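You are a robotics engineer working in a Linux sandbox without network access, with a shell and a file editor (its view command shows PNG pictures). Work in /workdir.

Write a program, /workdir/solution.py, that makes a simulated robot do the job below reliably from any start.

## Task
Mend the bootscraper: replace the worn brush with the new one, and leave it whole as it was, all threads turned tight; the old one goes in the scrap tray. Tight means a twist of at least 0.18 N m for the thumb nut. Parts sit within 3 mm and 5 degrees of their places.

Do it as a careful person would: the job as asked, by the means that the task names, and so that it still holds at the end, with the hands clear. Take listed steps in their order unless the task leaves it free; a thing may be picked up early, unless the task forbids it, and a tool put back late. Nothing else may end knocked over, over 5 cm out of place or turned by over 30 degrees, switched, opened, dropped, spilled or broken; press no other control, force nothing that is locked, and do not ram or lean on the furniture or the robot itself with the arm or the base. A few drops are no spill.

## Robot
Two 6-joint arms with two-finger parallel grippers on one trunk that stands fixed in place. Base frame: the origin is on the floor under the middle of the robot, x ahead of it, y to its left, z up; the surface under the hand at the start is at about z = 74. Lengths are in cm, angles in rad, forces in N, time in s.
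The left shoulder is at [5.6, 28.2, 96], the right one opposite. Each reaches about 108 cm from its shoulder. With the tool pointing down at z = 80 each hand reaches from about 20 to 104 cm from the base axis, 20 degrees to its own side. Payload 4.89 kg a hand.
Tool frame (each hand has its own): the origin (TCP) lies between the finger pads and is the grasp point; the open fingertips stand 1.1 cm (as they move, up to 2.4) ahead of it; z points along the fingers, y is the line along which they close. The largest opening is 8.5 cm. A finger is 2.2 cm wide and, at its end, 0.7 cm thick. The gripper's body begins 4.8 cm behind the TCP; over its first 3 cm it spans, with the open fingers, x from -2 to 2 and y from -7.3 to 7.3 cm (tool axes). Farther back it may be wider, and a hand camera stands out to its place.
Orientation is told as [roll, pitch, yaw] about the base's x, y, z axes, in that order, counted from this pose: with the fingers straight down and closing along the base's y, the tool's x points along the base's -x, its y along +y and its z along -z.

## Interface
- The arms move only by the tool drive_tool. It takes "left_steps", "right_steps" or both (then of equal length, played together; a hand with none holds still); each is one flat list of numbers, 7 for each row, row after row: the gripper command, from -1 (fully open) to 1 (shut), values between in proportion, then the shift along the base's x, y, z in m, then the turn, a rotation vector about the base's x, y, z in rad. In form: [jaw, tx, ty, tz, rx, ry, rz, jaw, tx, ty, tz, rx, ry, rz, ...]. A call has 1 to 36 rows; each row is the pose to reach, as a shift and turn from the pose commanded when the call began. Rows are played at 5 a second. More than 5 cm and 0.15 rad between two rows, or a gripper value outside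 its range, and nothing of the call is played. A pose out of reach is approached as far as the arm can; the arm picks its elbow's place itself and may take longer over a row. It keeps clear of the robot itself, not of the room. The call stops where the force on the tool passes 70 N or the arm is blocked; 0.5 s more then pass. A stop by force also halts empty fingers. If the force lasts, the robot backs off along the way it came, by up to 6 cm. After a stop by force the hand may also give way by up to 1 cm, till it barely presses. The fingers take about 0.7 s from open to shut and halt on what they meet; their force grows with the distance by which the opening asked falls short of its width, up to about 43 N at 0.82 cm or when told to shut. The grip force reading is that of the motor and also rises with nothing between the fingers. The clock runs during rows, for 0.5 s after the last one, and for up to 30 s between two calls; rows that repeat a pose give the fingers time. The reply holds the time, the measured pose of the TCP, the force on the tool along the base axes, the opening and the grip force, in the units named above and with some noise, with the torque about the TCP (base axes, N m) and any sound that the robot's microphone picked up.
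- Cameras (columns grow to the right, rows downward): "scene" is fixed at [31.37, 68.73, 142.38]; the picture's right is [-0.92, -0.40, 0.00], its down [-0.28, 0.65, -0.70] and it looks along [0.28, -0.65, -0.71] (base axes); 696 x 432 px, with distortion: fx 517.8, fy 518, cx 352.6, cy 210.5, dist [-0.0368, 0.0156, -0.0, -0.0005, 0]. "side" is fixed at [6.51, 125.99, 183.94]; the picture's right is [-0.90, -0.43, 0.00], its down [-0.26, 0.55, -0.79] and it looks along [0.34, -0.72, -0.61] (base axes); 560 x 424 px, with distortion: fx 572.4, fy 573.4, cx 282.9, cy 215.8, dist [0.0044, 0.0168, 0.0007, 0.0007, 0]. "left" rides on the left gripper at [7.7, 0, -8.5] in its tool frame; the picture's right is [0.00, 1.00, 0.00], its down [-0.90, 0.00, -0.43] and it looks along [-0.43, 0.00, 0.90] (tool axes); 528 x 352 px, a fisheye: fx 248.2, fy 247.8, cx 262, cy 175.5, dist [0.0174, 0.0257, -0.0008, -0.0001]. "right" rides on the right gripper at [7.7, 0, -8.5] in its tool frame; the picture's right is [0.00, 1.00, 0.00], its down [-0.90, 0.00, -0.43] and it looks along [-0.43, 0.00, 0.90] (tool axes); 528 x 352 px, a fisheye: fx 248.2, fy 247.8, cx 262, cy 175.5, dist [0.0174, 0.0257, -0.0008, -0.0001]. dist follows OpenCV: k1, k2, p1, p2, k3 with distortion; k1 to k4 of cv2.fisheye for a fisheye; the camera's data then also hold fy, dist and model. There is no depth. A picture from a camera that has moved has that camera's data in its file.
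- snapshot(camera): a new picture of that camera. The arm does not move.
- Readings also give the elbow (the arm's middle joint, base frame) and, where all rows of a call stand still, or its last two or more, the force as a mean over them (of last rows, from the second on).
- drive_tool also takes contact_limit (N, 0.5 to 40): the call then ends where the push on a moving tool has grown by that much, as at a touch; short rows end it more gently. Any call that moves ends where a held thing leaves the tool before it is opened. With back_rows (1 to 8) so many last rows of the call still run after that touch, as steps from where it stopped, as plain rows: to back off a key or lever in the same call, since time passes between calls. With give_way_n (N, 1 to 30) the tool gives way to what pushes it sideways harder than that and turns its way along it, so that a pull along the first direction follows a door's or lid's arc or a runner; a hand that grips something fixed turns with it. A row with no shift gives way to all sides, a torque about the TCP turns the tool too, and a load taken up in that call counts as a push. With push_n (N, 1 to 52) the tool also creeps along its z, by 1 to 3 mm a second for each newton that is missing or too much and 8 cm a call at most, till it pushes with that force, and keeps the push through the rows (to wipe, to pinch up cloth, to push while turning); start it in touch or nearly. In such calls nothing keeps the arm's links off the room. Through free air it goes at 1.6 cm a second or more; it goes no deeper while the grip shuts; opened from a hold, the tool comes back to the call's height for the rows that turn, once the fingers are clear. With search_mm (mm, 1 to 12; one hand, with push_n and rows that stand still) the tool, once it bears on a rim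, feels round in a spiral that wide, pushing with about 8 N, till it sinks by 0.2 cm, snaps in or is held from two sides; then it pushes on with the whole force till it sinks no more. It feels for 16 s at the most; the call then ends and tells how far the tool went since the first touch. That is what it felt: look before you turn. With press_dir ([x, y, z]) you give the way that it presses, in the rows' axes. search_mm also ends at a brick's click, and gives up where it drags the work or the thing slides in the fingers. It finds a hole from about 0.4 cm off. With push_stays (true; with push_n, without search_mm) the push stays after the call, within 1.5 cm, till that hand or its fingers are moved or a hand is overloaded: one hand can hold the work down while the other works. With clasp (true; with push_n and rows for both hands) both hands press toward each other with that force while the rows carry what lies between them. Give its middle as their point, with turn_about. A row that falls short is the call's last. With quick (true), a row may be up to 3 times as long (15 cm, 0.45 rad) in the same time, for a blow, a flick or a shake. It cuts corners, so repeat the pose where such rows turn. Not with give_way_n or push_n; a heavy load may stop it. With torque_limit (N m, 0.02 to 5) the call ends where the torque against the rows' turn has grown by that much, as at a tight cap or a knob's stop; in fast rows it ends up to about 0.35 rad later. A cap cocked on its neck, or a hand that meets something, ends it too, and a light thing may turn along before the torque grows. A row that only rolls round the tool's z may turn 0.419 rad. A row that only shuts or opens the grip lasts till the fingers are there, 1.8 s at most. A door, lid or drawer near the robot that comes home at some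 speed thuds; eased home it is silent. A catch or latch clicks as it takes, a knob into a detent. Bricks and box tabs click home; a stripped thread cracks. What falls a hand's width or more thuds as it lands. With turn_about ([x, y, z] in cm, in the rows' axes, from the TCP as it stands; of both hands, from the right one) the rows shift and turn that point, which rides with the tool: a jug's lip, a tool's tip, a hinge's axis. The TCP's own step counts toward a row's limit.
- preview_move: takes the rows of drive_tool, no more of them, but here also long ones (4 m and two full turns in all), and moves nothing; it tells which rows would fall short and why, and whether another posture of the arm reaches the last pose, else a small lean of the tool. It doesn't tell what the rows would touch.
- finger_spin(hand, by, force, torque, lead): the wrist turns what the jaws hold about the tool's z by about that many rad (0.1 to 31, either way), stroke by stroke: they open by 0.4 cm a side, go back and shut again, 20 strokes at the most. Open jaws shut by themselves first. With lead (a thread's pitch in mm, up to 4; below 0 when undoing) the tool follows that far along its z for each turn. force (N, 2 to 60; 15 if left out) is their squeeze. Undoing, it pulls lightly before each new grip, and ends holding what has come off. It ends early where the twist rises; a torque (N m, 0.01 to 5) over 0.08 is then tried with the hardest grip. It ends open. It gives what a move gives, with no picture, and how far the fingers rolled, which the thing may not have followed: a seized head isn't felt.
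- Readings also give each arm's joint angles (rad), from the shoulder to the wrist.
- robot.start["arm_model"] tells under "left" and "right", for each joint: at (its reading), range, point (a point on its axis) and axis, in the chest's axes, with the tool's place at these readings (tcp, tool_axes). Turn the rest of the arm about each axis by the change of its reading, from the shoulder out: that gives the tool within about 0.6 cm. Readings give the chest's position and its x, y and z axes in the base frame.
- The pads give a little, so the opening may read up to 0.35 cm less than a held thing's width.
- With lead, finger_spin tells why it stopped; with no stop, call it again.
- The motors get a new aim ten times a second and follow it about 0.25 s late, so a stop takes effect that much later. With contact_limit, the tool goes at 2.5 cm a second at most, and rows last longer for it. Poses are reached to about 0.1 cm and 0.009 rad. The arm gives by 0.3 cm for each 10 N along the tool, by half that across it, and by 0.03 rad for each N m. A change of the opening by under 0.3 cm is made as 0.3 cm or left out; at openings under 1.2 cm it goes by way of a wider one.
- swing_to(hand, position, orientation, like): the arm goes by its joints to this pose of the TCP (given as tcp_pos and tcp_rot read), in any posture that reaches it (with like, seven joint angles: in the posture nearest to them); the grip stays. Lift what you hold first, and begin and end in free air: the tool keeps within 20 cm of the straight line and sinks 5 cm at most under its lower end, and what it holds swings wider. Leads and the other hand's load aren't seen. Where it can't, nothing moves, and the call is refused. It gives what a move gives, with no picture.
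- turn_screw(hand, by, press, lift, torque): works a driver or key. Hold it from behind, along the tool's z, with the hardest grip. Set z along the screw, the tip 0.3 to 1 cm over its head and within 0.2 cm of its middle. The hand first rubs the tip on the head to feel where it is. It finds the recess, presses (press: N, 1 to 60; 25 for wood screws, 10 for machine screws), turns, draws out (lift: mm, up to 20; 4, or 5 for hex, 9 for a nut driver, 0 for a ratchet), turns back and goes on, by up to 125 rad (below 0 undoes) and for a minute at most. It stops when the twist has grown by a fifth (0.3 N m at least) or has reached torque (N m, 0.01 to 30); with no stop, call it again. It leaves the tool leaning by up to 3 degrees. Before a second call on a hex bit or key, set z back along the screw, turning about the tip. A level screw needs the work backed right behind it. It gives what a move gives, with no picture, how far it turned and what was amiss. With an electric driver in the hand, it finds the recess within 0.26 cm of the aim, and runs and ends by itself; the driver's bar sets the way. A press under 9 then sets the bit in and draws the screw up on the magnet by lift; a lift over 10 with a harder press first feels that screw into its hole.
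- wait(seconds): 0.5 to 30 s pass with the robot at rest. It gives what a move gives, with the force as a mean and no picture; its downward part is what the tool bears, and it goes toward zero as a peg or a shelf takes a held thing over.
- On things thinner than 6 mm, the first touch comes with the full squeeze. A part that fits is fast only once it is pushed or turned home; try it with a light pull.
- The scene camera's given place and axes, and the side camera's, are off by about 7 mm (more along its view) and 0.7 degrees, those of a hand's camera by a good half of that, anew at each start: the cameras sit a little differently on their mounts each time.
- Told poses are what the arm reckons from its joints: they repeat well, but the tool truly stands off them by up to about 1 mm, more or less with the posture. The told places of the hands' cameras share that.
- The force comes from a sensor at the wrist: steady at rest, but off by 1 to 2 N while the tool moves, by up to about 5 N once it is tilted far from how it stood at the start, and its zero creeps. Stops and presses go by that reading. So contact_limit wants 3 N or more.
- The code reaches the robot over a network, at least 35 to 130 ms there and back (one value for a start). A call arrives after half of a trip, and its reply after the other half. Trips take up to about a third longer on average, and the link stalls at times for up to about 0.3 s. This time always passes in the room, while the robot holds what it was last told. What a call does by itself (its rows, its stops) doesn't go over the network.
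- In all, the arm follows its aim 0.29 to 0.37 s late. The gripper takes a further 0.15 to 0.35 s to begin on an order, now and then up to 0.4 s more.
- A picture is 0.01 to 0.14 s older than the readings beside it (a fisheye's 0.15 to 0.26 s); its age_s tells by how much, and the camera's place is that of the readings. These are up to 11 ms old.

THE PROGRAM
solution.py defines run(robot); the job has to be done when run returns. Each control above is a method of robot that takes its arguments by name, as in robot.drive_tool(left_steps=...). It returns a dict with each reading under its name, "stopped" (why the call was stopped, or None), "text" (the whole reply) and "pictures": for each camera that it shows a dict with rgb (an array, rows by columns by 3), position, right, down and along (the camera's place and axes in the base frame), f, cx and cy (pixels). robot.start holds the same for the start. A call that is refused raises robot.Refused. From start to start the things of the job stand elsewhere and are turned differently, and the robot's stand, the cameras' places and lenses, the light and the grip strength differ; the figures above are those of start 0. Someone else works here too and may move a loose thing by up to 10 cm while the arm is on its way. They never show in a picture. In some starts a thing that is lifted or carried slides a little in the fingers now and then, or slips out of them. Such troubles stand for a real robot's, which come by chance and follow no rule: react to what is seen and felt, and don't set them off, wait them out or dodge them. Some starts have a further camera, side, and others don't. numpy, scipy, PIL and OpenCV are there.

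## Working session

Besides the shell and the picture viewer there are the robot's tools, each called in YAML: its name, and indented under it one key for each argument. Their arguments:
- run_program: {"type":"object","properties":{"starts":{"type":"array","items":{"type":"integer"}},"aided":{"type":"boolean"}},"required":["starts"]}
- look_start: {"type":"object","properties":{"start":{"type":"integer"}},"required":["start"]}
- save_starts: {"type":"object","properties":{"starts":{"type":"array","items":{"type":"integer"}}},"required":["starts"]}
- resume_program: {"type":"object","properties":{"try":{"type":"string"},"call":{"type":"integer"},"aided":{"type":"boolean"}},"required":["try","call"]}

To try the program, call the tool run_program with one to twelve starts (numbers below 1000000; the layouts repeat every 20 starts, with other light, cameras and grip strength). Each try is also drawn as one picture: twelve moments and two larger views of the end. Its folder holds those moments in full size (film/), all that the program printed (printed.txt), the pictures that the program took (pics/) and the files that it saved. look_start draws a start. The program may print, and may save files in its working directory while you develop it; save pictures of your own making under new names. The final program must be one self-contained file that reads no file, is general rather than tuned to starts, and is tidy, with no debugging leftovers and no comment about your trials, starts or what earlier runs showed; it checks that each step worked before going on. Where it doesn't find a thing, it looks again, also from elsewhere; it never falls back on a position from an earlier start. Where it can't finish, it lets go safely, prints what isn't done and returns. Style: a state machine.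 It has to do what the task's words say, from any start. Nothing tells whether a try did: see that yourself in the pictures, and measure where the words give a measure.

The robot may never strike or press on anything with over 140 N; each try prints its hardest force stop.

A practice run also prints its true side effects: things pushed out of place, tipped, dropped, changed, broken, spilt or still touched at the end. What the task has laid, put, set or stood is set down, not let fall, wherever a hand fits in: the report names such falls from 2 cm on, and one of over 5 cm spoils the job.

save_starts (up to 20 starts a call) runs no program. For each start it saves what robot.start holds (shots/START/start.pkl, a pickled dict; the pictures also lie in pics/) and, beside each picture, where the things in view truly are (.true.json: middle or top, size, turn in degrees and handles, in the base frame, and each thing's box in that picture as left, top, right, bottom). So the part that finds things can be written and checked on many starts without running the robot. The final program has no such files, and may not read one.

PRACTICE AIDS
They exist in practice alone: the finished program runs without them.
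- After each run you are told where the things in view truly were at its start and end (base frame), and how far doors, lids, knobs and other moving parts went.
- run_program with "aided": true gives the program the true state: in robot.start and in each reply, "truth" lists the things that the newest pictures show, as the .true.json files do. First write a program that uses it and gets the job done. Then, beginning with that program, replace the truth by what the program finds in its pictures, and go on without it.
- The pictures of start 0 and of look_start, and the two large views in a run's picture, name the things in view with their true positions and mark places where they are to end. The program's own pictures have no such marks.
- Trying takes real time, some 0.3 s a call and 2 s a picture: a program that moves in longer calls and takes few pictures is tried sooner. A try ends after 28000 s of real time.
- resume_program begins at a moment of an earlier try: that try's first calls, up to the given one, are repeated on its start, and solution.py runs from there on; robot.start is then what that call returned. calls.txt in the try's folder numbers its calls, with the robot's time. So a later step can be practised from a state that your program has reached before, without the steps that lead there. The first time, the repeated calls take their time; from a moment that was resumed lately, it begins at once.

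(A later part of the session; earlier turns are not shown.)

run_program:
  starts: [0,5,6,9,17,11]
  aided: true

```text
start 0: the program ran to its end; ended at 648 s after 307 calls; force stops 0; side effects: none; picture: runs/013_start0/film.png
truly, at the start (base frame, cm): scraper frame middle [60.2, 5.3, 79.8], turned -98.0 degrees; new brush middle [58.1, -24.5, 76.6], turned -123.0 degrees; thumb nut middle [58.6, -6.1, 79.0], turned -98.0 degrees; worn brush middle [60.2, 5.3, 78.6], turned -98.0 degrees; scrap tray top [64.2, 34.0, 75.0], turned -2.0 degrees; scrap tray middle [64.2, 34.0, 75.9], turned -2.0 degrees; scraper kit board middle [63.4, 8.0, 74.3], turned -92.0 degrees
truly, at the end (base frame, cm): scraper frame middle [60.2, 5.3, 79.8], turned -98.0 degrees; new brush middle [58.1, -24.5, 76.6], turned -123.0 degrees; thumb nut middle [52.3, -6.1, 77.4], turned -99.0 degrees; worn brush middle [64.1, 34.0, 77.0], turned -2.0 degrees; scrap tray top [64.2, 34.0, 75.0], turned -2.0 degrees; scrap tray middle [64.2, 34.0, 75.9], turned -2.0 degrees
432 scrap_worn_brush: the worn brush isn't where it was
453 scrap_worn_brush: the worn brush isn't where it was
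475 scrap_worn_brush: the worn brush isn't where it was
496 scrap_worn_brush: the worn brush isn't where it was
517 scrap_worn_brush: the worn brush isn't where it was
538 scrap_worn_brush: the worn brush isn't where it was
559 scrap_worn_brush: the worn brush isn't where it was
580 scrap_worn_brush: the worn brush isn't where it was
601 scrap_worn_brush: the worn brush isn't where it was
622 scrap_worn_brush: the worn brush isn't where it was
643 scrap_worn_brush: the worn brush isn't where it was
648 Not done: the worn brush isn't in the tray; the new brush isn't fitted; the nut isn't tightened on the new brush

start 5: the program ran to its end; ended at 850 s after 278 calls; force stops 0; side effects: none; picture: runs/013_start5/film.png
truly, at the start (base frame, cm): scraper frame middle [82.6, -6.3, 79.8], turned -85.0 degrees; new brush middle [74.5, -31.1, 76.6], turned -6.0 degrees; thumb nut middle [83.6, -17.8, 79.0], turned -85.0 degrees; worn brush middle [82.6, -6.3, 78.6], turned -85.0 degrees; scrap tray top [79.6, 17.4, 75.0], turned 0.0 degrees; scrap tray middle [79.6, 17.4, 75.9], turned 0.0 degrees; scraper kit board middle [79.5, -8.6, 74.3], turned -90.0 degrees
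truly, at the end (base frame, cm): scraper frame middle [82.5, -6.3, 79.8], turned -85.0 degrees; new brush middle [82.6, -6.4, 78.6], turned 95.0 degrees; thumb nut middle [83.5, -17.8, 79.0], turned 61.0 degrees; worn brush middle [79.5, 17.3, 77.0], turned 0.0 degrees; scrap tray top [79.6, 17.4, 75.0], turned 0.0 degrees
785 check_nut: the nut still turns
849 Done. The nut holds a twist of 0.23 N m.

start 6: the program ran to its end; ended at 717 s after 246 calls; force stops 0; side effects: none; picture: runs/013_start6/film.png
truly, at the start (base frame, cm): scraper frame middle [58.4, -6.8, 79.8], turned -81.0 degrees; new brush middle [57.1, -26.9, 76.6], turned -2.0 degrees; thumb nut middle [60.3, -18.2, 79.0], turned -81.0 degrees; worn brush middle [58.4, -6.8, 78.6], turned -81.0 degrees; scrap tray top [58.6, 24.1, 75.0], turned -2.0 degrees; scrap tray middle [58.6, 24.1, 75.9], turned -2.0 degrees; scraper leaflet middle [89.2, 7.0, 87.3], turned -100.0 degrees; scraper kit board middle [57.8, -1.9, 74.3], turned -92.0 degrees
truly, at the end (base frame, cm): scraper frame middle [58.4, -6.8, 79.8], turned -81.0 degrees; new brush middle [58.4, -6.8, 78.6], turned 99.0 degrees; thumb nut middle [60.2, -18.2, 79.0], turned -93.0 degrees; worn brush middle [58.5, 24.1, 77.0], turned -2.0 degrees; scrap tray top [58.6, 24.1, 75.0], turned -2.0 degrees; scrap tray middle [58.6, 24.1, 75.9], turned -2.0 degrees
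717 Done. The nut holds a twist of 0.31 N m.

start 9: the program ran to its end; ended at 1228 s after 420 calls; force stops 0; side effects: none; picture: runs/013_start9/film.png
truly, at the start (base frame, cm): scraper frame middle [73.2, -3.1, 79.8], turned -92.0 degrees; new brush middle [72.4, -36.6, 76.6], turned 38.0 degrees; thumb nut middle [72.8, -14.6, 79.0], turned -92.0 degrees; worn brush middle [73.2, -3.1, 78.6], turned -92.0 degrees; scrap tray top [70.7, 19.0, 75.0], turned -3.0 degrees; scrap tray middle [70.7, 19.0, 75.9], turned -3.0 degrees; scraper kit board middle [69.5, -7.0, 74.3], turned -93.0 degrees
truly, at the end (base frame, cm): scraper frame middle [73.1, -3.1, 79.8], turned -92.0 degrees; new brush middle [73.2, -3.1, 78.6], turned 88.0 degrees; thumb nut middle [72.7, -14.6, 79.0], turned -36.0 degrees; worn brush middle [70.6, 18.9, 77.0], turned -3.0 degrees; scrap tray top [70.7, 19.0, 75.0], turned -3.0 degrees; scrap tray middle [70.7, 19.0, 75.9], turned -3.0 degrees
640 fit_new_brush: the right hand lost what it held
761 start_nut: the right hand lost what it held
993 check_nut: the nut still turns
1050 check_nut: the nut still turns
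1107 check_nut: the nut still turns
1164 check_nut: the nut still turns
1228 Done. The nut holds a twist of 0.24 N m.

start 17: the program ran to its end; ended at 755 s after 248 calls; force stops 0; side effects: none; picture: runs/013_start17/film.png
truly, at the start (base frame, cm): scraper frame middle [74.7, 5.1, 79.8], turned -40.0 degrees; new brush middle [91.9, -18.6, 76.6], turned 59.0 degrees; thumb nut middle [83.5, -2.3, 79.0], turned -40.0 degrees; worn brush middle [74.7, 5.1, 78.6], turned -40.0 degrees; scrap tray top [59.3, 22.2, 75.0], turned 48.0 degrees; scrap tray middle [59.3, 22.2, 75.9], turned 48.0 degrees; scraper kit board middle [78.6, 4.6, 74.3], turned -42.0 degrees
truly, at the end (base frame, cm): scraper frame middle [74.7, 5.0, 79.8], turned -40.0 degrees; new brush middle [74.7, 5.0, 78.6], turned 140.0 degrees; thumb nut middle [83.5, -2.4, 79.0], turned 123.0 degrees; worn brush middle [59.3, 22.0, 77.0], turned 48.0 degrees; scrap tray top [59.3, 22.2, 75.0], turned 48.0 degrees; scrap tray middle [59.3, 22.2, 75.9], turned 48.0 degrees
754 Done. The nut holds a twist of 0.25 N m.

start 11: the program ran to its end; ended at 919 s after 330 calls; force stops 0; side effects: none; picture: runs/013_start11/film.png
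truly, at the start (base frame, cm): scraper frame middle [66.0, -9.5, 79.8], turned -85.0 degrees; new brush middle [67.1, -38.3, 76.6], turned -145.0 degrees; thumb nut middle [67.0, -21.0, 79.0], turned -85.0 degrees; worn brush middle [66.0, -9.5, 78.6], turned -85.0 degrees; scrap tray top [68.9, 21.8, 75.0], turned 0.0 degrees; scrap tray middle [68.9, 21.8, 75.9], turned 0.0 degrees; scraper kit board middle [69.0, -4.2, 74.3], turned -90.0 degrees
truly, at the end (base frame, cm): scraper frame middle [66.0, -9.5, 79.8], turned -85.0 degrees; new brush middle [66.1, -9.6, 78.6], turned -85.0 degrees; thumb nut middle [67.0, -21.0, 79.0], turned -162.0 degrees; worn brush middle [68.9, 21.8, 77.0], turned 0.0 degrees; scrap tray top [68.9, 21.8, 75.0], turned 0.0 degrees; scrap tray middle [68.9, 21.8, 75.9], turned 0.0 degrees
456 fit_new_brush: the right hand lost what it held
516 fit_new_brush: the new brush droops too far
802 check_nut: the nut still turns
857 check_nut: the nut still turns
919 Done. The nut holds a twist of 0.24 N m.
```

```bash
cd /workdir && wc -l src/*.py && cat src/10_base.py src/20_vision.py
```

```text
  129 src/10_base.py
  365 src/20_vision.py
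  168 src/30_arm.py
  538 src/40_task.py
 1200 total
"""Mend the bootscraper: swap its worn brush for the new one.

A state machine. The hand cameras find the parts by their colours and
outlines, and calibrate their own mounts on the scraper's board. Every state
checks its result and names the next state. Lengths are in cm, angles in rad.
"""
from collections import Counter, namedtuple
from itertools import cycle

import cv2
import numpy as np
from scipy.optimize import least_squares
from scipy.spatial.transform import Rotation

# The kit's measures.
TABLE_Z = 74.0
MAT = 0.6
BOARD_LENGTH, BOARD_WIDTH, BOARD_HEIGHT, BOARD_BEVEL = 30.0, 18.0, 2.0, 0.17
WALL_END, WALL_INSIDE, WALL_OUTSIDE, WALL_HEIGHT = 6.3, 4.6, 8.6, 8.5
HOLE_AT, HOLE_RADIUS = 11.5, 0.475
STUD_HEIGHT, PIN_HEIGHT = 2.7, 1.4
BRUSH_LENGTH, BRUSH_WIDTH, BRUSH_BACK = 26.0, 4.0, 1.6
BRISTLE_END, BRISTLE_HEIGHT = 7.0, 2.4
NUT_RADIUS, NUT_BORE, NUT_HEIGHT = 1.38, 0.45, 1.6
TRAY_LENGTH, TRAY_WIDTH, TRAY_HEIGHT, TRAY_FLOOR = 29.0, 10.5, 2.6, 0.4
THREAD_PITCH_MM = 1.25

# The robot's measures.
TOOL_DOWN = np.diag([-1.0, 1.0, -1.0])
FULL_OPENING = 8.51
WRIST_ABOVE, WRIST_BEHIND, WRIST_ASIDE = 24.2, 10.0, 13.3
ARM_STRETCH, WRIST_RANGE = 80.8, 2.9

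UP = np.array([0.0, 0.0, 1.0])


def wrap(angle):
    return (angle + np.pi) % (2 * np.pi) - np.pi


def heading(yaw):
    return np.array([np.cos(yaw), np.sin(yaw), 0.0])


def turn(angles):
    """The rotation matrix of [roll, pitch, yaw]."""
    return Rotation.from_euler("xyz", angles).as_matrix()


def ramp(value, zero, one):
    return np.clip((value - zero) / (one - zero), 0.0, 1.0)


def at_height(point, z):
    return np.array([point[0], point[1], z])


def apart(a, b):
    """The distance between two points, seen from above."""
    return float(np.hypot(a[0] - b[0], a[1] - b[1]))


def fingertip(opening):
    """How far the fingertips stand ahead of the TCP."""
    return float(np.interp(opening, [0, 2.9, 4.25, 5.9, 8.5],
                           [2.37, 2.34, 2.18, 1.88, 1.05]))


class Pose:
    """A place and an orientation: of a hand, its TCP; of a thing, the middle of its top face."""

    def __init__(self, origin, yaw=0.0, pitch=0.0, roll=0.0):
        self.origin = np.array(origin, float)
        self.yaw, self.pitch, self.roll = float(yaw), float(pitch), float(roll)
        self.axes = turn([roll, pitch, yaw])

    @classmethod
    def from_vector(cls, v):
        return cls(v[:3], v[5], v[4], v[3])

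    @classmethod
    def from_axes(cls, origin, axes):
        return cls.from_vector([*origin, *Rotation.from_matrix(axes).as_euler("xyz")])

    @property
    def vector(self):
        return np.array([*self.origin, self.roll, self.pitch, self.yaw])

    @property
    def tilt(self):
        return float(np.arccos(np.clip(self.axes[2, 2], -1, 1)))

    @property
    def inverse(self):
        return Pose.from_axes(self.to_own([0, 0, 0]), self.axes.T)

    def __matmul__(self, inner):
        """The pose that inner describes in this pose's own frame."""
        return Pose.from_axes(self.to_base(inner.origin), self.axes @ inner.axes)

    def raised(self, height):
        return Pose(self.origin + height * UP, self.yaw, self.pitch, self.roll)

    def levelled(self, z=None):
        return Pose(self.origin if z is None else at_height(self.origin, z), self.yaw)

    def to_base(self, points):
        return self.origin + np.asarray(points, float) @ self.axes.T

    def to_own(self, points):
        return (np.asarray(points, float) - self.origin) @ self.axes

    def reversed(self):
        """The same place, counted from the other end."""
        return Pose(self.origin, wrap(self.yaw + np.pi), -self.pitch, -self.roll)

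    def facing(self, yaw):
        """This pose or its reverse, whichever points more nearly along yaw."""
        return self if np.cos(self.yaw - yaw) >= 0 else self.reversed()


def path_through(poses, step, turn_step=0.12):
    """The poses after the first, with as many between them as such steps need."""
    path = []
    for start, end in zip(poses, poses[1:]):
        change = end.vector - start.vector
        count = int(max(np.linalg.norm(change[:3]) / step, np.linalg.norm(change[3:]) / turn_step)) + 1
        path += [Pose.from_vector(start.vector + change * (k + 1) / count) for k in range(count)]
    return path
# ---------------------------------------------------------------- pictures

def box_points(x, y, z):
    """Points all over a box, given as three (low, high) ranges."""
    axes = [np.linspace(low, high, 5) for low, high in (x, y, z)]
    return np.stack(np.meshgrid(*axes), -1).reshape(-1, 3)


def gripper_boxes(opening):
    """Boxes round the fingers and the palm, in the tool frame."""
    tip, gap = fingertip(opening), opening / 2
    boxes = [box_points((-2.0, 2.0), (-4.0, 4.0), (-9.0, -4.8))]
    for side in (np.array([1, 1, 1]), np.array([1, -1, 1])):
        boxes += [side * box_points((-1.1, 1.1), (gap, gap + 0.8), (tip - 3.8, tip)),
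                  side * box_points((-1.9, 1.9), (gap, gap + 2.8), (tip - 5.5, tip - 3.6)),
                  side * box_points((-1.9, 1.9), (gap / 2, 7.3), (-6.0, tip - 5.5))]
    return boxes


def hand_points(opening):
    """Points all over the gripper, in the frame of the hand's pose."""
    return np.vstack(gripper_boxes(opening)) @ TOOL_DOWN


def wall_boxes(frame):
    """Boxes round the two upright side brushes, in the base frame."""
    return [frame.to_base(box_points((-WALL_END, WALL_END),
                                     (side * WALL_INSIDE, side * WALL_OUTSIDE),
                                     (0.0, WALL_HEIGHT))) for side in (1, -1)]


def told_pose(picture):
    axes = np.array([picture[k] for k in ("right", "down", "along")], float).T
    return np.array(picture["position"], float), Rotation.from_matrix(axes).as_matrix()


class Camera:
    """What is known of one camera: its colour cast, its seat on the hand and that seat's error."""

    def __init__(self, picture, tool=None):
        self.mount = np.zeros(6)
        self.mat_colour = None
        if tool is not None:
            place, axes = told_pose(picture)
            self.seat, self.seat_axes = tool.to_own(place), tool.axes.T @ axes

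    @property
    def calibrated(self):
        return bool(self.mount.any())


class View:
    """One picture. For a hand camera, tool is the hand's pose and opening its opening."""

    def __init__(self, picture, camera, tool=None, opening=None):
        self.picture, self.camera, self.tool = picture, camera, tool
        self.rgb = np.asarray(picture["rgb"], np.float32)
        if tool is None:
            self.told_place, self.told_axes = told_pose(picture)
        else:
            self.told_place, self.told_axes = tool.to_base(camera.seat), tool.axes @ camera.seat_axes
        self.fisheye = picture.get("model") == "fisheye"
        height, width = self.rgb.shape[:2]
        self.clear = np.zeros((height, width), np.float32)
        self.clear[2:-2, 2:-2] = 1
        if self.fisheye:
            rows, columns = np.mgrid[:height, :width]
            self.clear[np.hypot(columns - width / 2, rows - height / 2) > 0.52 * width] = 0
        if tool is not None:
            self.clear *= self.unhidden([tool.to_base(box @ TOOL_DOWN)
                                         for box in gripper_boxes(opening)], 8)
        self.colours = self._classify()

    def place(self, mount=None):
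        mount = self.camera.mount if mount is None else mount
        return self.told_place + self.told_axes @ mount[:3]

    def along_sight(self, pose, rise):
        """The pose, raised along the line of sight to it."""
        sight = self.place() - pose.origin
        return Pose(pose.origin + sight * rise / sight[2], pose.yaw, pose.pitch, pose.roll)

    def project(self, points, mount=None):
        """The pixels of points in the base frame."""
        mount = self.camera.mount if mount is None else mount
        axes = self.told_axes @ Rotation.from_rotvec(mount[3:]).as_matrix()
        x, y, z = np.moveaxis((points - self.place(mount)) @ axes, -1, 0)
        pic = self.picture
        k = pic.get("dist", np.zeros(5))
        if self.fisheye:
            radius = np.hypot(x, y) + 1e-9
            angle = np.arctan2(radius, z)
            scale = angle * np.polyval([k[3], k[2], k[1], k[0], 1], angle ** 2) / radius
            x, y = x * scale, y * scale
        else:
            x, y = (np.clip(c / np.maximum(z, 1e-3), -1.5, 1.5) for c in (x, y))
            r2 = x * x + y * y
            scale = np.polyval([k[4], k[1], k[0], 1], r2)
            x, y = (x * scale + 2 * k[2] * x * y + k[3] * (r2 + 2 * x * x),
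                    y * scale + 2 * k[3] * x * y + k[2] * (r2 + 2 * y * y))
        return np.stack([pic["f"] * x + pic["cx"], pic.get("fy", pic["f"]) * y + pic["cy"]], -1)

    def unhidden(self, boxes, margin):
        """A mask that is 0 where the boxes show, widened by margin pixels."""
        mask = np.ones(self.rgb.shape[:2], np.uint8)
        for box in boxes:
            hull = cv2.convexHull(np.clip(self.project(box), -2000, 2000).astype(np.int32))
            cv2.fillConvexPoly(mask, hull, 0)
            cv2.polylines(mask, [hull], True, 0, 2 * margin)
        return mask.astype(np.float32)

    def hues(self, shade):
        """The picture as two hue channels and its brightness, which counts by shade."""
        return self.rgb @ np.float32([[1.5, 0, shade], [-1.5, 0.9, shade], [0, -0.9, shade]])

    def _classify(self):
        """For each colour of the kit, how well each pixel has it; the mat sets the white point."""
        logs = np.log(cv2.GaussianBlur(self.rgb, (0, 0), 1.0) + 8)
        redness, yellowness = logs[..., 0] - logs[..., 1], logs[..., 1] - logs[..., 2]
        usable = (logs[..., 1] > np.log(58)) & (yellowness > -0.12) & (yellowness < 0.24)
        green = usable & (redness < -0.02) & (self.clear > 0)
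        if green.sum() > 1500:
            green &= redness < np.percentile(redness[green], 20) + 0.05
            self.camera.mat_colour = np.median(logs[green], 0)
        mat = self.camera.mat_colour
        if mat is None:
            mat = np.log([115.0, 135.0, 122.0])
        a = redness - (mat[0] - mat[1])
        b = yellowness - (mat[1] - mat[2])
        light = logs[..., 1] - mat[1]
        warm = ramp(a, 0.26, 0.34) * ramp(a, 0.75, 0.6) * ramp(b, 0.04, 0.11) * ramp(b, 0.52, 0.4)
        grey = ramp(a, 0.08, 0.16) * ramp(a, 0.42, 0.32) * ramp(np.abs(b), 0.18, 0.1)
        yellow = ramp(b, 0.38, 0.55) * ramp(a, 0.8, 0.6)
        glare = ramp(self.rgb[..., :2].min(-1), 228, 245)
        return {"red": ramp(a - b, 0.36, 0.55) * ramp(a, 0.4, 0.55),
                "warm": warm,
                "wood": np.maximum(warm * ramp(light, -0.05, 0.2), 0.7 * glare),
                "yellow": yellow,
                "brass": np.maximum(yellow, glare),
                "grey": grey * ramp(light, -1.1, -0.8) * ramp(light, 0.45, 0.25),
                "dark": grey * ramp(light, 0.05, -0.35)}


def sample(image, pixels):
    """The image's values at an array of pixels, 0 outside it."""
    pixels = np.asarray(pixels, np.float32)
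    grid = pixels.reshape(len(pixels), -1, 2)
    values = cv2.remap(image, grid[..., 0].copy(), grid[..., 1].copy(), cv2.INTER_LINEAR)
    return values.reshape(pixels.shape[:-1] + image.shape[2:])


# ------------------------------------------------- finding things by colour
# A pattern is a list of patches: (colour, height over the top face, points).
# A colour with "not " before it must be missing there.

UNSEEN = 0.35


def grid(us, vs):
    return np.array([(u, v) for u in us for v in vs], float)


def ring(radius, count):
    angles = np.arange(count) * 2 * np.pi / count
    return radius * np.stack([np.cos(angles), np.sin(angles)], -1)


def both_ends(colour, height, points):
    return [(colour, height, points), (colour, height, -points)]


def brush_pattern(bristles, back):
    return [(bristles, 2.0, grid((-6, -4, -2, 0, 2, 4, 6), (-0.9, 0.9))),
            *both_ends("not " + bristles, 2.0, grid((-5, -2.5, 0, 2.5, 5), (3.4,))),
            *both_ends(back, 0.0, grid((9.5, 10.4, 12.4), (-1.2, 1.2))),
            ("not " + back, 0.0, np.vstack([grid((-12, -10, 10, 12), (-3.2, 3.2)),
                                            grid((-14, 14), (-1, 0, 1))]))]


FRAME_PATTERN = [*both_ends("red", 7.9, grid((-5, -2.5, 0, 2.5, 5), (5.8,))),
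                 *both_ends("warm", 0.0, grid((10, 12, 14.2), (-8.2, -4, 4, 8.2))),
                 ("not warm", 0.0, np.vstack([grid((-16, 16), (-7, -3, 3, 7)),
                                              grid((-14, -11, 11, 14), (-10, 10))]))]
TRAY_PATTERN = [*both_ends("yellow", -0.5, grid((2, 6, 10, 13.6), (-4.3, -3.2, 3.2, 4.3))),
                *both_ends("not yellow", -0.5, grid((-12, -6, 0, 6, 12), (6.6,))),
                *both_ends("not yellow", -0.5, grid((15.8,), (-3, 0, 3)))]
NEW_BRUSH_PATTERN = brush_pattern("red", "wood")
WORN_BRUSH_PATTERN = brush_pattern("dark", "grey")
NUT_PATTERN = [("brass", 0.0, ring(0.95, 10)),
               *both_ends("not brass", 0.0, ring(2.3, 12)[:6])]


def colour_at(views, colour, points):
    """How well the points (rows, columns, 3) show a colour, over all views that see them."""
    total, weight = 0.01 * UNSEEN, 0.01
    for view in views:
        pixels = view.project(points)
        seen = sample(view.clear, pixels)
        value = sample(view.colours[colour.split()[-1]].astype(np.float32), pixels)
        total = total + seen * (1 - value if colour.startswith("not ") else value)
        weight = weight + seen
    return (total / weight).astype(np.float32)


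def match(views, pattern, pose):
    """How well the pattern shows at this pose, from 0 to 1."""
    parts = [colour_at(views, colour, pose.to_base([[(*p, height) for p in points]])).mean()
             for colour, height, points in pattern]
    return float(np.prod(parts) ** (1 / len(parts)))


def search(views, pattern, middle, reach, yaws=np.arange(0, np.pi, np.pi / 60), cell=0.4):
    """The level pose within reach of middle at which the pattern shows best, and its match."""
    inner = int(reach / cell)
    border = int(max(np.linalg.norm(p, axis=1).max() for _, _, p in pattern) / cell) + 2
    offsets = np.arange(-inner - border, inner + border + 1) * cell
    plane = np.stack([*np.meshgrid(offsets, offsets, indexing="ij"),
                      np.zeros((len(offsets),) * 2)], -1) + middle
    maps = {key: cv2.GaussianBlur(colour_at(views, key[0], plane + key[1] * UP), (0, 0), 0.6)
            for key in {patch[:2] for patch in pattern}}
    size, best, best_pose = 2 * inner + 1, -1.0, None
    for yaw in yaws:
        score = np.ones((size, size), np.float32)
        for colour, height, points in pattern:
            cells = np.rint(points @ turn([0, 0, yaw])[:2, :2].T / cell).astype(int) + border
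            score *= sum(maps[colour, height][i:i + size, j:j + size] for i, j in cells) / len(cells)
        score = cv2.GaussianBlur(score, (0, 0), 0.8)
        i, j = np.unravel_index(score.argmax(), score.shape)
        if score[i, j] > best:
            best, best_pose = score[i, j], Pose(plane[i + border, j + border], yaw)
    return best_pose, match(views, pattern, best_pose)


# ------------------------------------------------ measuring things by edges
# An outline is an array of rows [point, outward direction] in the thing's own frame.

def straight_edge(start, end, outward, spacing):
    count = int(np.hypot(*np.subtract(end, start)) / spacing) + 1
    return np.array([(*p, 0, *outward, 0) for p in np.linspace(start, end, count)], float)


def round_edge(middle, radius, count, outward):
    return np.array([(*(middle + radius * d), 0, *(outward * d), 0) for d in ring(1, count)])


def end_outline(length, width, start, corner, spacing):
    """The end of a rectangle's outline, from start on along x and without its corners."""
    x, y = length / 2, width / 2
    return np.vstack([straight_edge((x, corner - y), (x, y - corner), (1, 0), spacing),
                      straight_edge((start, y), (x - corner, y), (0, 1), spacing),
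                      straight_edge((start, -y), (x - corner, -y), (0, -1), spacing)])


def with_other_end(outline):
    return np.vstack([outline, outline * [-1, -1, 1, -1, -1, 1]])


BOARD_OUTLINE = (with_other_end(end_outline(BOARD_LENGTH, BOARD_WIDTH, 7.0, 0.8, 0.4))
                 - [0, 0, BOARD_BEVEL, 0, 0, 0])
TRAY_OUTLINE = with_other_end(end_outline(TRAY_LENGTH, TRAY_WIDTH, 0.5, 1.5, 0.8))
# One end of a brush, about the middle of its hole, with both edges of its end face.
END_EDGE = straight_edge((-1.5, -1.65), (-1.5, 1.65), (-1, 0), 0.18)
END_OUTLINE = np.vstack([round_edge((0, 0), HOLE_RADIUS, 28, -1),
                         straight_edge((-1.15, 2), (3.0, 2), (0, 1), 0.17),
                         straight_edge((-1.15, -2), (3.0, -2), (0, -1), 0.17),
                         END_EDGE, END_EDGE - [0, 0, BRUSH_BACK, 0, 0, 0]])
NUT_OUTLINE = np.vstack([round_edge((0, 0), NUT_RADIUS, 40, 1),
                         round_edge((0, 0), NUT_BORE, 20, -1)])


def find_edges(view, hues, mask, outline, pose, mount, span):
    """Look across the outline for colour steps, up to span cm away.

    Gives the outline's points, the pixels of their steps, the directions
    across them, their weights, and how many points were in view.
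    """
    points, outward = pose.to_base(outline[:, :3]), outline[:, 3:] @ pose.axes.T
    pixels = view.project(points, mount)
    along = view.project(points + 0.05 * np.cross(pose.axes[:, 2], outward), mount) - pixels
    along /= np.linalg.norm(along, axis=1, keepdims=True) + 1e-9
    across = along[:, ::-1] * [1, -1]
    to_camera = view.place(mount) - points
    distance = np.linalg.norm(to_camera, axis=1)
    spans = np.maximum(span * view.picture["f"] / distance, 1.5)
    steps = np.arange(-np.ceil(spans.max()) - 4, np.ceil(spans.max()) + 4.1, 0.5)
    lines = pixels[:, None] + steps[:, None] * across[:, None]
    profile = sum(sample(hues, lines + shift * along[:, None]) for shift in (-1, 0, 1)) / 3
    profile = cv2.GaussianBlur(profile, (9, 1), 1.2)
    slope = np.linalg.norm(np.gradient(profile, 0.5, axis=1), axis=2)
    peak = np.zeros_like(slope, bool)
    peak[:, 1:-1] = (slope[:, 1:-1] >= slope[:, :-2]) & (slope[:, 1:-1] > slope[:, 2:])
    merit = slope * peak * (np.abs(steps) <= spans[:, None]) * np.exp(-(steps / spans[:, None]) ** 2)
    rows, best = np.arange(len(points)), np.clip(merit.argmax(1), 1, len(steps) - 2)
    before, top, after = (slope[rows, best + k] for k in (-1, 0, 1))
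    shift = steps[best] + 0.25 * (before - after) / np.minimum(before - 2 * top + after, -1e-6)
    # Where a side face shows, so does its lower edge; with a second step so close, either counts less.
    side_shows = np.sum(to_camera * outward, axis=1) > 0
    in_view = (sample(mask, pixels) > 0.99) & (side_shows | (outline[:, 2] > -1))
    found = in_view & (merit[rows, best] > 0) & (top > 3)
    weight = ramp(top, 0, 12) * np.where(side_shows, 0.4, 1.0)
    steps_at = pixels + shift[:, None] * across
    return outline[found, :3], steps_at[found], across[found], weight[found], int(in_view.sum())


# How far a fit may stray from its guess: along and about the thing's own axes.
FLAT = (3.0, 3.0, 1e-3, 1e-4, 1e-4, 0.3)
UPRIGHT = (3.0, 3.0, 3.0, 0.02, 0.02, 1e-4)
LYING = (1.0, 1.0, 2.0, 0.02, 0.02, 0.05)
ALIGNED = (1.0, 1.0, 1.0, 0.02, 0.01, 0.005)
HELD = (1.0, 0.3, 0.5, 0.003, 0.1, 0.003)
MOUNT_SLACK = (0.4, 0.4, 0.4, 0.008, 0.008, 0.008)

Fit = namedtuple("Fit", "share pose mount")


def fit(views, outline, guess, slack, spans=(0.7, 0.35, 0.15, 0.08), boxes=(), calibrate=False, shade=0.1):
    """Lay the outline on the views' edges; with calibrate, fit their camera's mount too.

    With little shade, shadows make weak edges, but so do the edges between a thing's own faces.
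    The fit's share tells how much of the visible outline lies on an edge.
    """
    images = [(view, view.hues(shade), view.clear * view.unhidden(boxes, 3)) for view in views]
    scales = np.r_[slack, MOUNT_SLACK if calibrate else ()]
    state = np.zeros(len(scales))

    def unpack(x):
        return guess @ Pose.from_vector(x), x[6:] if calibrate else None

    def misses(x):
        pose, mount = unpack(x)
        return np.concatenate([
            np.sum((view.project(pose.to_base(points), mount) - pixels) * across, axis=1)
            for view, (points, pixels, across, _, _) in zip(views, edges)])

    def costs(x):
        miss = misses(x)
        softened = np.sign(miss) * softness * np.sqrt(np.log1p((miss / softness) ** 2))
        return np.r_[softened * weights / 0.5, x / scales]

    for span in spans:
        edges = [find_edges(*image, outline, *unpack(state), span) for image in images]
        weights = np.concatenate([e[3] for e in edges])
        if len(weights) < 12:
            return Fit(0.0, guess, None)
        softness = max(0.5, 4 * span)
        state = least_squares(costs, state, x_scale=scales, max_nfev=12).x
    return Fit(float(np.sum(np.abs(misses(state)) < 1.0) / sum(e[4] for e in edges)), *unpack(state))


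def best_fit(view, outline, guesses, slack, **options):
    """The best of the fits that begin at these guesses; an earlier one wins a close contest."""
    best = None
    for guess in guesses:
        found = fit([view], outline, guess, slack, **options)
        if best is None or found.share > best.share + 0.03:
            best = found
        if best.share > 0.93:
            break
    return best


def fit_end(view, guesses, slack):
    """The pose of the hole in a brush's end, or None."""
    found = best_fit(view, END_OUTLINE, guesses, slack, spans=(0.45, 0.22, 0.11, 0.06), shade=0.25)
    return found.pose if found.share > 0.7 else None
```

```bash
cd /workdir && cat src/30_arm.py && cat dev/wrap.py && cat build.sh
```

```text
# ---------------------------------------------------------------- the arms

TRAVEL_Z = 89.5     # empty fingers pass over the side brushes
CLOSE_Z = 91.5      # the scraper's board fills the picture
LOOK_Z = 99.0       # a whole brush is in the picture
HIGH_Z = 106.0      # over all that stands on the table


class Setback(Exception):
    """A step didn't work."""


class Arm:
    """One arm with its gripper and camera.

    Its aim is the pose last commanded, from which each call counts its rows.
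    Its load is the width of what it holds, or None.
    """

    def __init__(self, robot, name):
        self.robot, self.name, self.readings = robot, name, robot.start
        self.shoulder = np.add(robot.start["chest position"], robot.start["arm_model"][name]["point"][0])
        self.side = np.sign(self.shoulder[1])
        self.jaw, self.load, self.aim = -1.0, None, self.pose
        self.camera = Camera(robot.start["pictures"][name], self.pose)

    def read(self, reading):
        return np.array(self.readings[f"{self.name}_{reading}"], float)

    @property
    def pose(self):
        return self.unwound(Pose.from_vector([*self.read("tcp_pos"), *self.read("tcp_rot")]))

    @property
    def opening(self):
        return float(self.read("gripper_width"))

    # What the arm can reach

    def bearing(self, point):
        """The hand's yaw at this point with the wrist in the middle of its range."""
        x, y = (point - self.shoulder)[:2]
        return np.arctan2(y, x) + self.side * np.arcsin(min(1.0, WRIST_ASIDE / np.hypot(x, y)))

    def unwound(self, pose):
        """The pose with its yaw counted as the wrist has to turn to it."""
        bearing = self.bearing(pose.origin)
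        return Pose(pose.origin, bearing + wrap(pose.yaw - bearing), pose.pitch, pose.roll)

    def nearest_reachable(self, pose, spare=0.0):
        rise = pose.origin[2] + WRIST_ABOVE - self.shoulder[2]
        ahead = WRIST_BEHIND + np.sqrt(max((ARM_STRETCH - spare) ** 2 - rise ** 2, 0.0))
        share = min(1.0, np.hypot(ahead, WRIST_ASIDE) / apart(pose.origin, self.shoulder))
        origin = at_height(self.shoulder + share * (pose.origin - self.shoulder), pose.origin[2])
        bearing = self.bearing(origin)
        yaw = bearing + np.clip(wrap(pose.yaw - bearing), -WRIST_RANGE, WRIST_RANGE)
        return Pose(origin, yaw, pose.pitch, pose.roll)

    def reaches(self, pose):
        return np.allclose(self.nearest_reachable(pose).vector, self.unwound(pose).vector)

    # Moving

    def take_readings(self, reply, aim=None):
        """Keep a reply's readings; without an aim that still holds, the pose stands in for it."""
        self.readings = reply
        self.aim = aim if aim is not None and not reply["stopped"] else self.pose
        if self.load is not None and (self.opening < self.load - 0.7 or "left the tool" in str(reply["stopped"])):
            self.load = None
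            raise Setback(f"the {self.name} hand lost what it held")
        return reply["stopped"]

    def drive(self, poses, **options):
        """Play one row for each pose. Gives why the call was stopped, or None."""
        steps = []
        for pose in poses:
            rotation = Rotation.from_matrix(pose.axes @ self.aim.axes.T).as_rotvec()
            steps += [self.jaw, *(pose.origin - self.aim.origin) / 100, *rotation]
        reply = self.robot.drive_tool(**{f"{self.name}_steps": [float(s) for s in steps]}, **options)
        return self.take_readings(reply, poses[-1])

    def feel_way(self, *poses, step, limit=None):
        """Go straight through the poses; tells whether something stopped the hand on the way."""
        path = path_through([self.aim, *map(self.unwound, poses)], step)
        path.append(path[-1])
        options = {} if limit is None else {"contact_limit": limit}
        for rows in np.array_split(np.array(path), len(path) // 24 + 1):
            if self.drive(list(rows), **options):
                return True
            if np.linalg.norm(self.pose.origin - self.aim.origin) > 1.0:
                self.aim = self.pose
                raise Setback(f"the {self.name} hand fell short")
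        return False

    def move(self, *poses, step=4.0, limit=None):
        if self.feel_way(*poses, step=step, limit=limit):
            raise Setback(f"the {self.name} hand met something")

    def rise(self, z):
        if self.aim.origin[2] < z - 0.1:
            above = Pose(at_height(self.aim.origin, z), self.aim.yaw, self.aim.pitch, self.aim.roll)
            self.move(self.nearest_reachable(above), step=3.0)

    def travel(self, pose, opening):
        """Take the empty hand up, over and down to a pose, and set its opening on the way."""
        self.rise(TRAVEL_Z)
        self.jaw = max(-1.0, 1 - 2 * opening / FULL_OPENING)
        self.move(self.nearest_reachable(pose.levelled(max(pose.origin[2], TRAVEL_Z)), 1.0))
        if pose.origin[2] < TRAVEL_Z:
            self.move(pose, step=1.0, limit=6)

    def park(self):
        place = Pose([self.shoulder[0] + 44, self.shoulder[1], HIGH_Z])
        if apart(self.aim.origin, place.origin) > 2:
            self.rise(LOOK_Z)
            self.move(place)

    def settle(self):
        """Let the hand come to rest, and learn from where it rests what its aim is."""
        aim = self.aim
        self.take_readings(self.robot.wait(seconds=0.5), aim)
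        self.aim = Pose.from_vector(aim.vector + 0.3 * (self.pose.vector - aim.vector))

    def true_up(self, pose):
        """Reach a pose with an exact yaw. The wrist ignores small turns, so it swings out and back."""
        self.move(pose, step=1.0)
        for _ in range(4):
            if abs(wrap(self.pose.yaw - pose.yaw)) < 0.002:
                return
            self.drive([self.aim @ Pose([0, 0, 0], 0.028)])
            self.drive([self.unwound(pose)])
            self.settle()

    # Gripping and looking

    def open(self, opening):
        self.jaw, self.load = max(-1.0, 1 - 2 * opening / FULL_OPENING), None
        self.drive([self.aim] * 3)

    def grip(self, width):
        """Shut on a thing of this width."""
        self.jaw = 1.0
        self.drive([self.aim] * 3)
        if not -0.5 < self.opening - width < 0.4:
            self.open(width + 1.5)
            raise Setback(f"the {self.name} hand didn't get its grip")
        self.load = self.opening

    def let_go(self):
        """Set down what the hand holds, on whatever is under it."""
        if self.load is not None:
            self.feel_way(self.aim.raised(TABLE_Z + 2.0 - self.aim.origin[2]), step=0.2, limit=4)
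            self.open(self.load + 1.5)

    def spin(self, **options):
        """Turn a nut with the fingers. Gives why they stopped."""
        self.load = None
        return self.take_readings(self.robot.finger_spin(hand=self.name, **options)) or ""

    def look(self):
        self.settle()
        picture = self.robot.snapshot(camera=self.name)["pictures"][self.name]
        return View(picture, self.camera, self.pose, self.opening)

    def look_at(self, pose, z=LOOK_Z):
        """A view from above along this pose's yaw."""
        self.travel(Pose(at_height(pose.origin - 4 * heading(pose.yaw), z), pose.yaw), FULL_OPENING)
        return self.look()


# ---- dev tracing
import pickle as _pk, traceback as _tb, builtins as _bi, time as _time
_T = open('trace.txt', 'w'); _LOG = []; _ST = {'clock': 0, 'truth': {}, 'job': None}
np.set_printoptions(precision=2, suppress=True, linewidth=250)
def _t(*a): _bi.print('%6.1f' % _ST['clock'], *a, file=_T, flush=True)
def print(*a): _t('PRINT', *a); _bi.print(int(_ST['clock']), *a)
def _p(p): return '[%.2f %.2f %.2f | %.1f %.1f %.2f]' % (*p.origin, *np.degrees([p.roll, p.pitch, p.yaw]))
Pose.__repr__ = _p
class _Robot:
    def __init__(s, r): s.r = r; s.start = r.start; s.Refused = r.Refused; s.n = 0
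    def __getattr__(s, k):
        f = getattr(s.r, k)
        def g(**kw):
            s.n += 1
            rep = f(**kw); _ST['clock'] = rep.get('clock', _ST['clock'])
            h = kw.get('hand') or ('left' if 'left_steps' in kw else 'right')
            if k in ('drive_tool', 'finger_spin'):
                o = ' '.join('%s%s' % (a[:2], b) for a, b in kw.items() if not a.endswith(('steps', 'hand')))
                _t(' #%d' % s.n, k[:5], h[0], len(kw.get(h + '_steps', ())) // 7, o or '', rep[h + '_tcp_pos'], rep[h + '_tcp_rot'], 'F', rep[h + '_force'], 'M', rep[h + '_moment'], 'w', rep[h + '_gripper_width'], rep[h + '_finger_force'], (rep['stopped'] or '').replace('the force on the tool changed by as much as was asked','TOUCH').split('; the commanded')[0][:110], {a: b for a, b in rep.items() if not a.startswith(('left', 'right', 'chest')) and a not in ('text', 'stopped', 'clock', 'truth', 'pictures')} or '')
            if k == 'snapshot':
                for t in rep.get('truth', []):
                    if 'centre' in t:
                        v = (t['centre'], t['yaw'], t.get('tilt'))
                        if _ST['truth'].get(t['name']) != v: _t('     TRUTH', t['name'], *v)
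                        _ST['truth'][t['name']] = v
                _ST['last_truth'] = rep.get('truth')
            return rep
        return g
_look = Arm.look
def _look2(s):
    v = _look(s); _LOG.append(dict(cam=s.name, pic=v.picture, tool=v.tool.vector, width=s.opening, mount=s.camera.mount.copy(), seat=(s.camera.seat, s.camera.seat_axes), mat=s.camera.mat_colour, clock=_ST['clock'], truth=_ST.get('last_truth'), frame=_ST['job'].frame.vector, state=_ST.get('state')))
    _t('  look', len(_LOG) - 1, s.name, v.tool); return v
Arm.look = _look2
_fit = fit; _bf = best_fit; _ST['q'] = 0
def _name(o): return [x for x, y in globals().items() if y is o and x.endswith('OUTLINE')]
def fit(views, outline, guess, *a, **k):
    r = _fit(views, outline, guess, *a, **k); _ST['nf'] = _ST.get('nf', 0) + 1
    if not _ST['q']: _t('    fit', *_name(outline), '%.2f' % r.share, r.pose, 'moved', guess.inverse @ r.pose, '' if r.mount is None else r.mount * [1, 1, 1, 1e3, 1e3, 1e3])
    return r
def best_fit(view, outline, guesses, *a, **k):
    _ST['q'] = 1; _ST['nf'] = 0; r = _bf(view, outline, guesses, *a, **k); _ST['q'] = 0
    _LOG[-1].setdefault('fits', []).append((_name(outline)[0], r.share, r.pose.vector, [g.vector for g in guesses], a[0]))
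    _t('    best', *_name(outline), '%.2f' % r.share, 'n%d' % _ST['nf'], r.pose, 'moved', guesses[0].inverse @ r.pose); return r
_search = search
def search(views, pattern, *a, **k):
    r = _search(views, pattern, *a, **k)
    _t('    search', *[x for x, y in globals().items() if y is pattern and x.endswith('PATTERN')], '%.2f' % r[1], r[0]); return r
def _wrap(name):
    f = getattr(Job, name)
    def g(s, *a, **k):
        if not a and name in _STATES: _ST['state'] = name
        if 'see_' not in name: _t('>>' if name in _STATES else '>', name, *[getattr(x, 'name', x) for x in a if not isinstance(x, (View, list))])
        r = f(s, *a, **k)
        if 'held' in name or 'carry_nut' in name: _t('  hold', s.hold)
        return r
    g.__name__ = name; setattr(Job, name, g)
import inspect as _in
_STATES = [n for n, f in vars(Job).items() if callable(f) and not n.startswith('_') and len(_in.signature(f).parameters) == 1 and n not in ('run', 'nut_on_stud', 'straddle_nut', 'grip_nut')]
for _n, _f in list(vars(Job).items()):
    if _n in _STATES or _n.startswith(('find', 'locate', 'carry', 'pick', 'set_down', 'thread', 'straddle', 'try_', 'see_held', 'calibrate')): _wrap(_n)
def run(robot):
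    try:
        _ST['job'] = Job(_Robot(robot)); _ST['job'].run()
    except Exception:
        _t(_tb.format_exc()); raise
    finally:
        _pk.dump(_LOG, open('log.pkl', 'wb'))
#!/bin/bash
# ./build.sh [dev files...]
cd /workdir
python3 - "$@" <<'PY'
import sys,glob
s='\n\n\n'.join(open(f).read().strip('\n') for f in sorted(glob.glob('src/*.py')))+'\n'
for f in sys.argv[1:]: s+=open(f).read()
open('solution.py','w').write(s)
PY
python3 -c "import solution" && wc -l solution.py; rm -f trace.txt; rm -rf __pycache__
```

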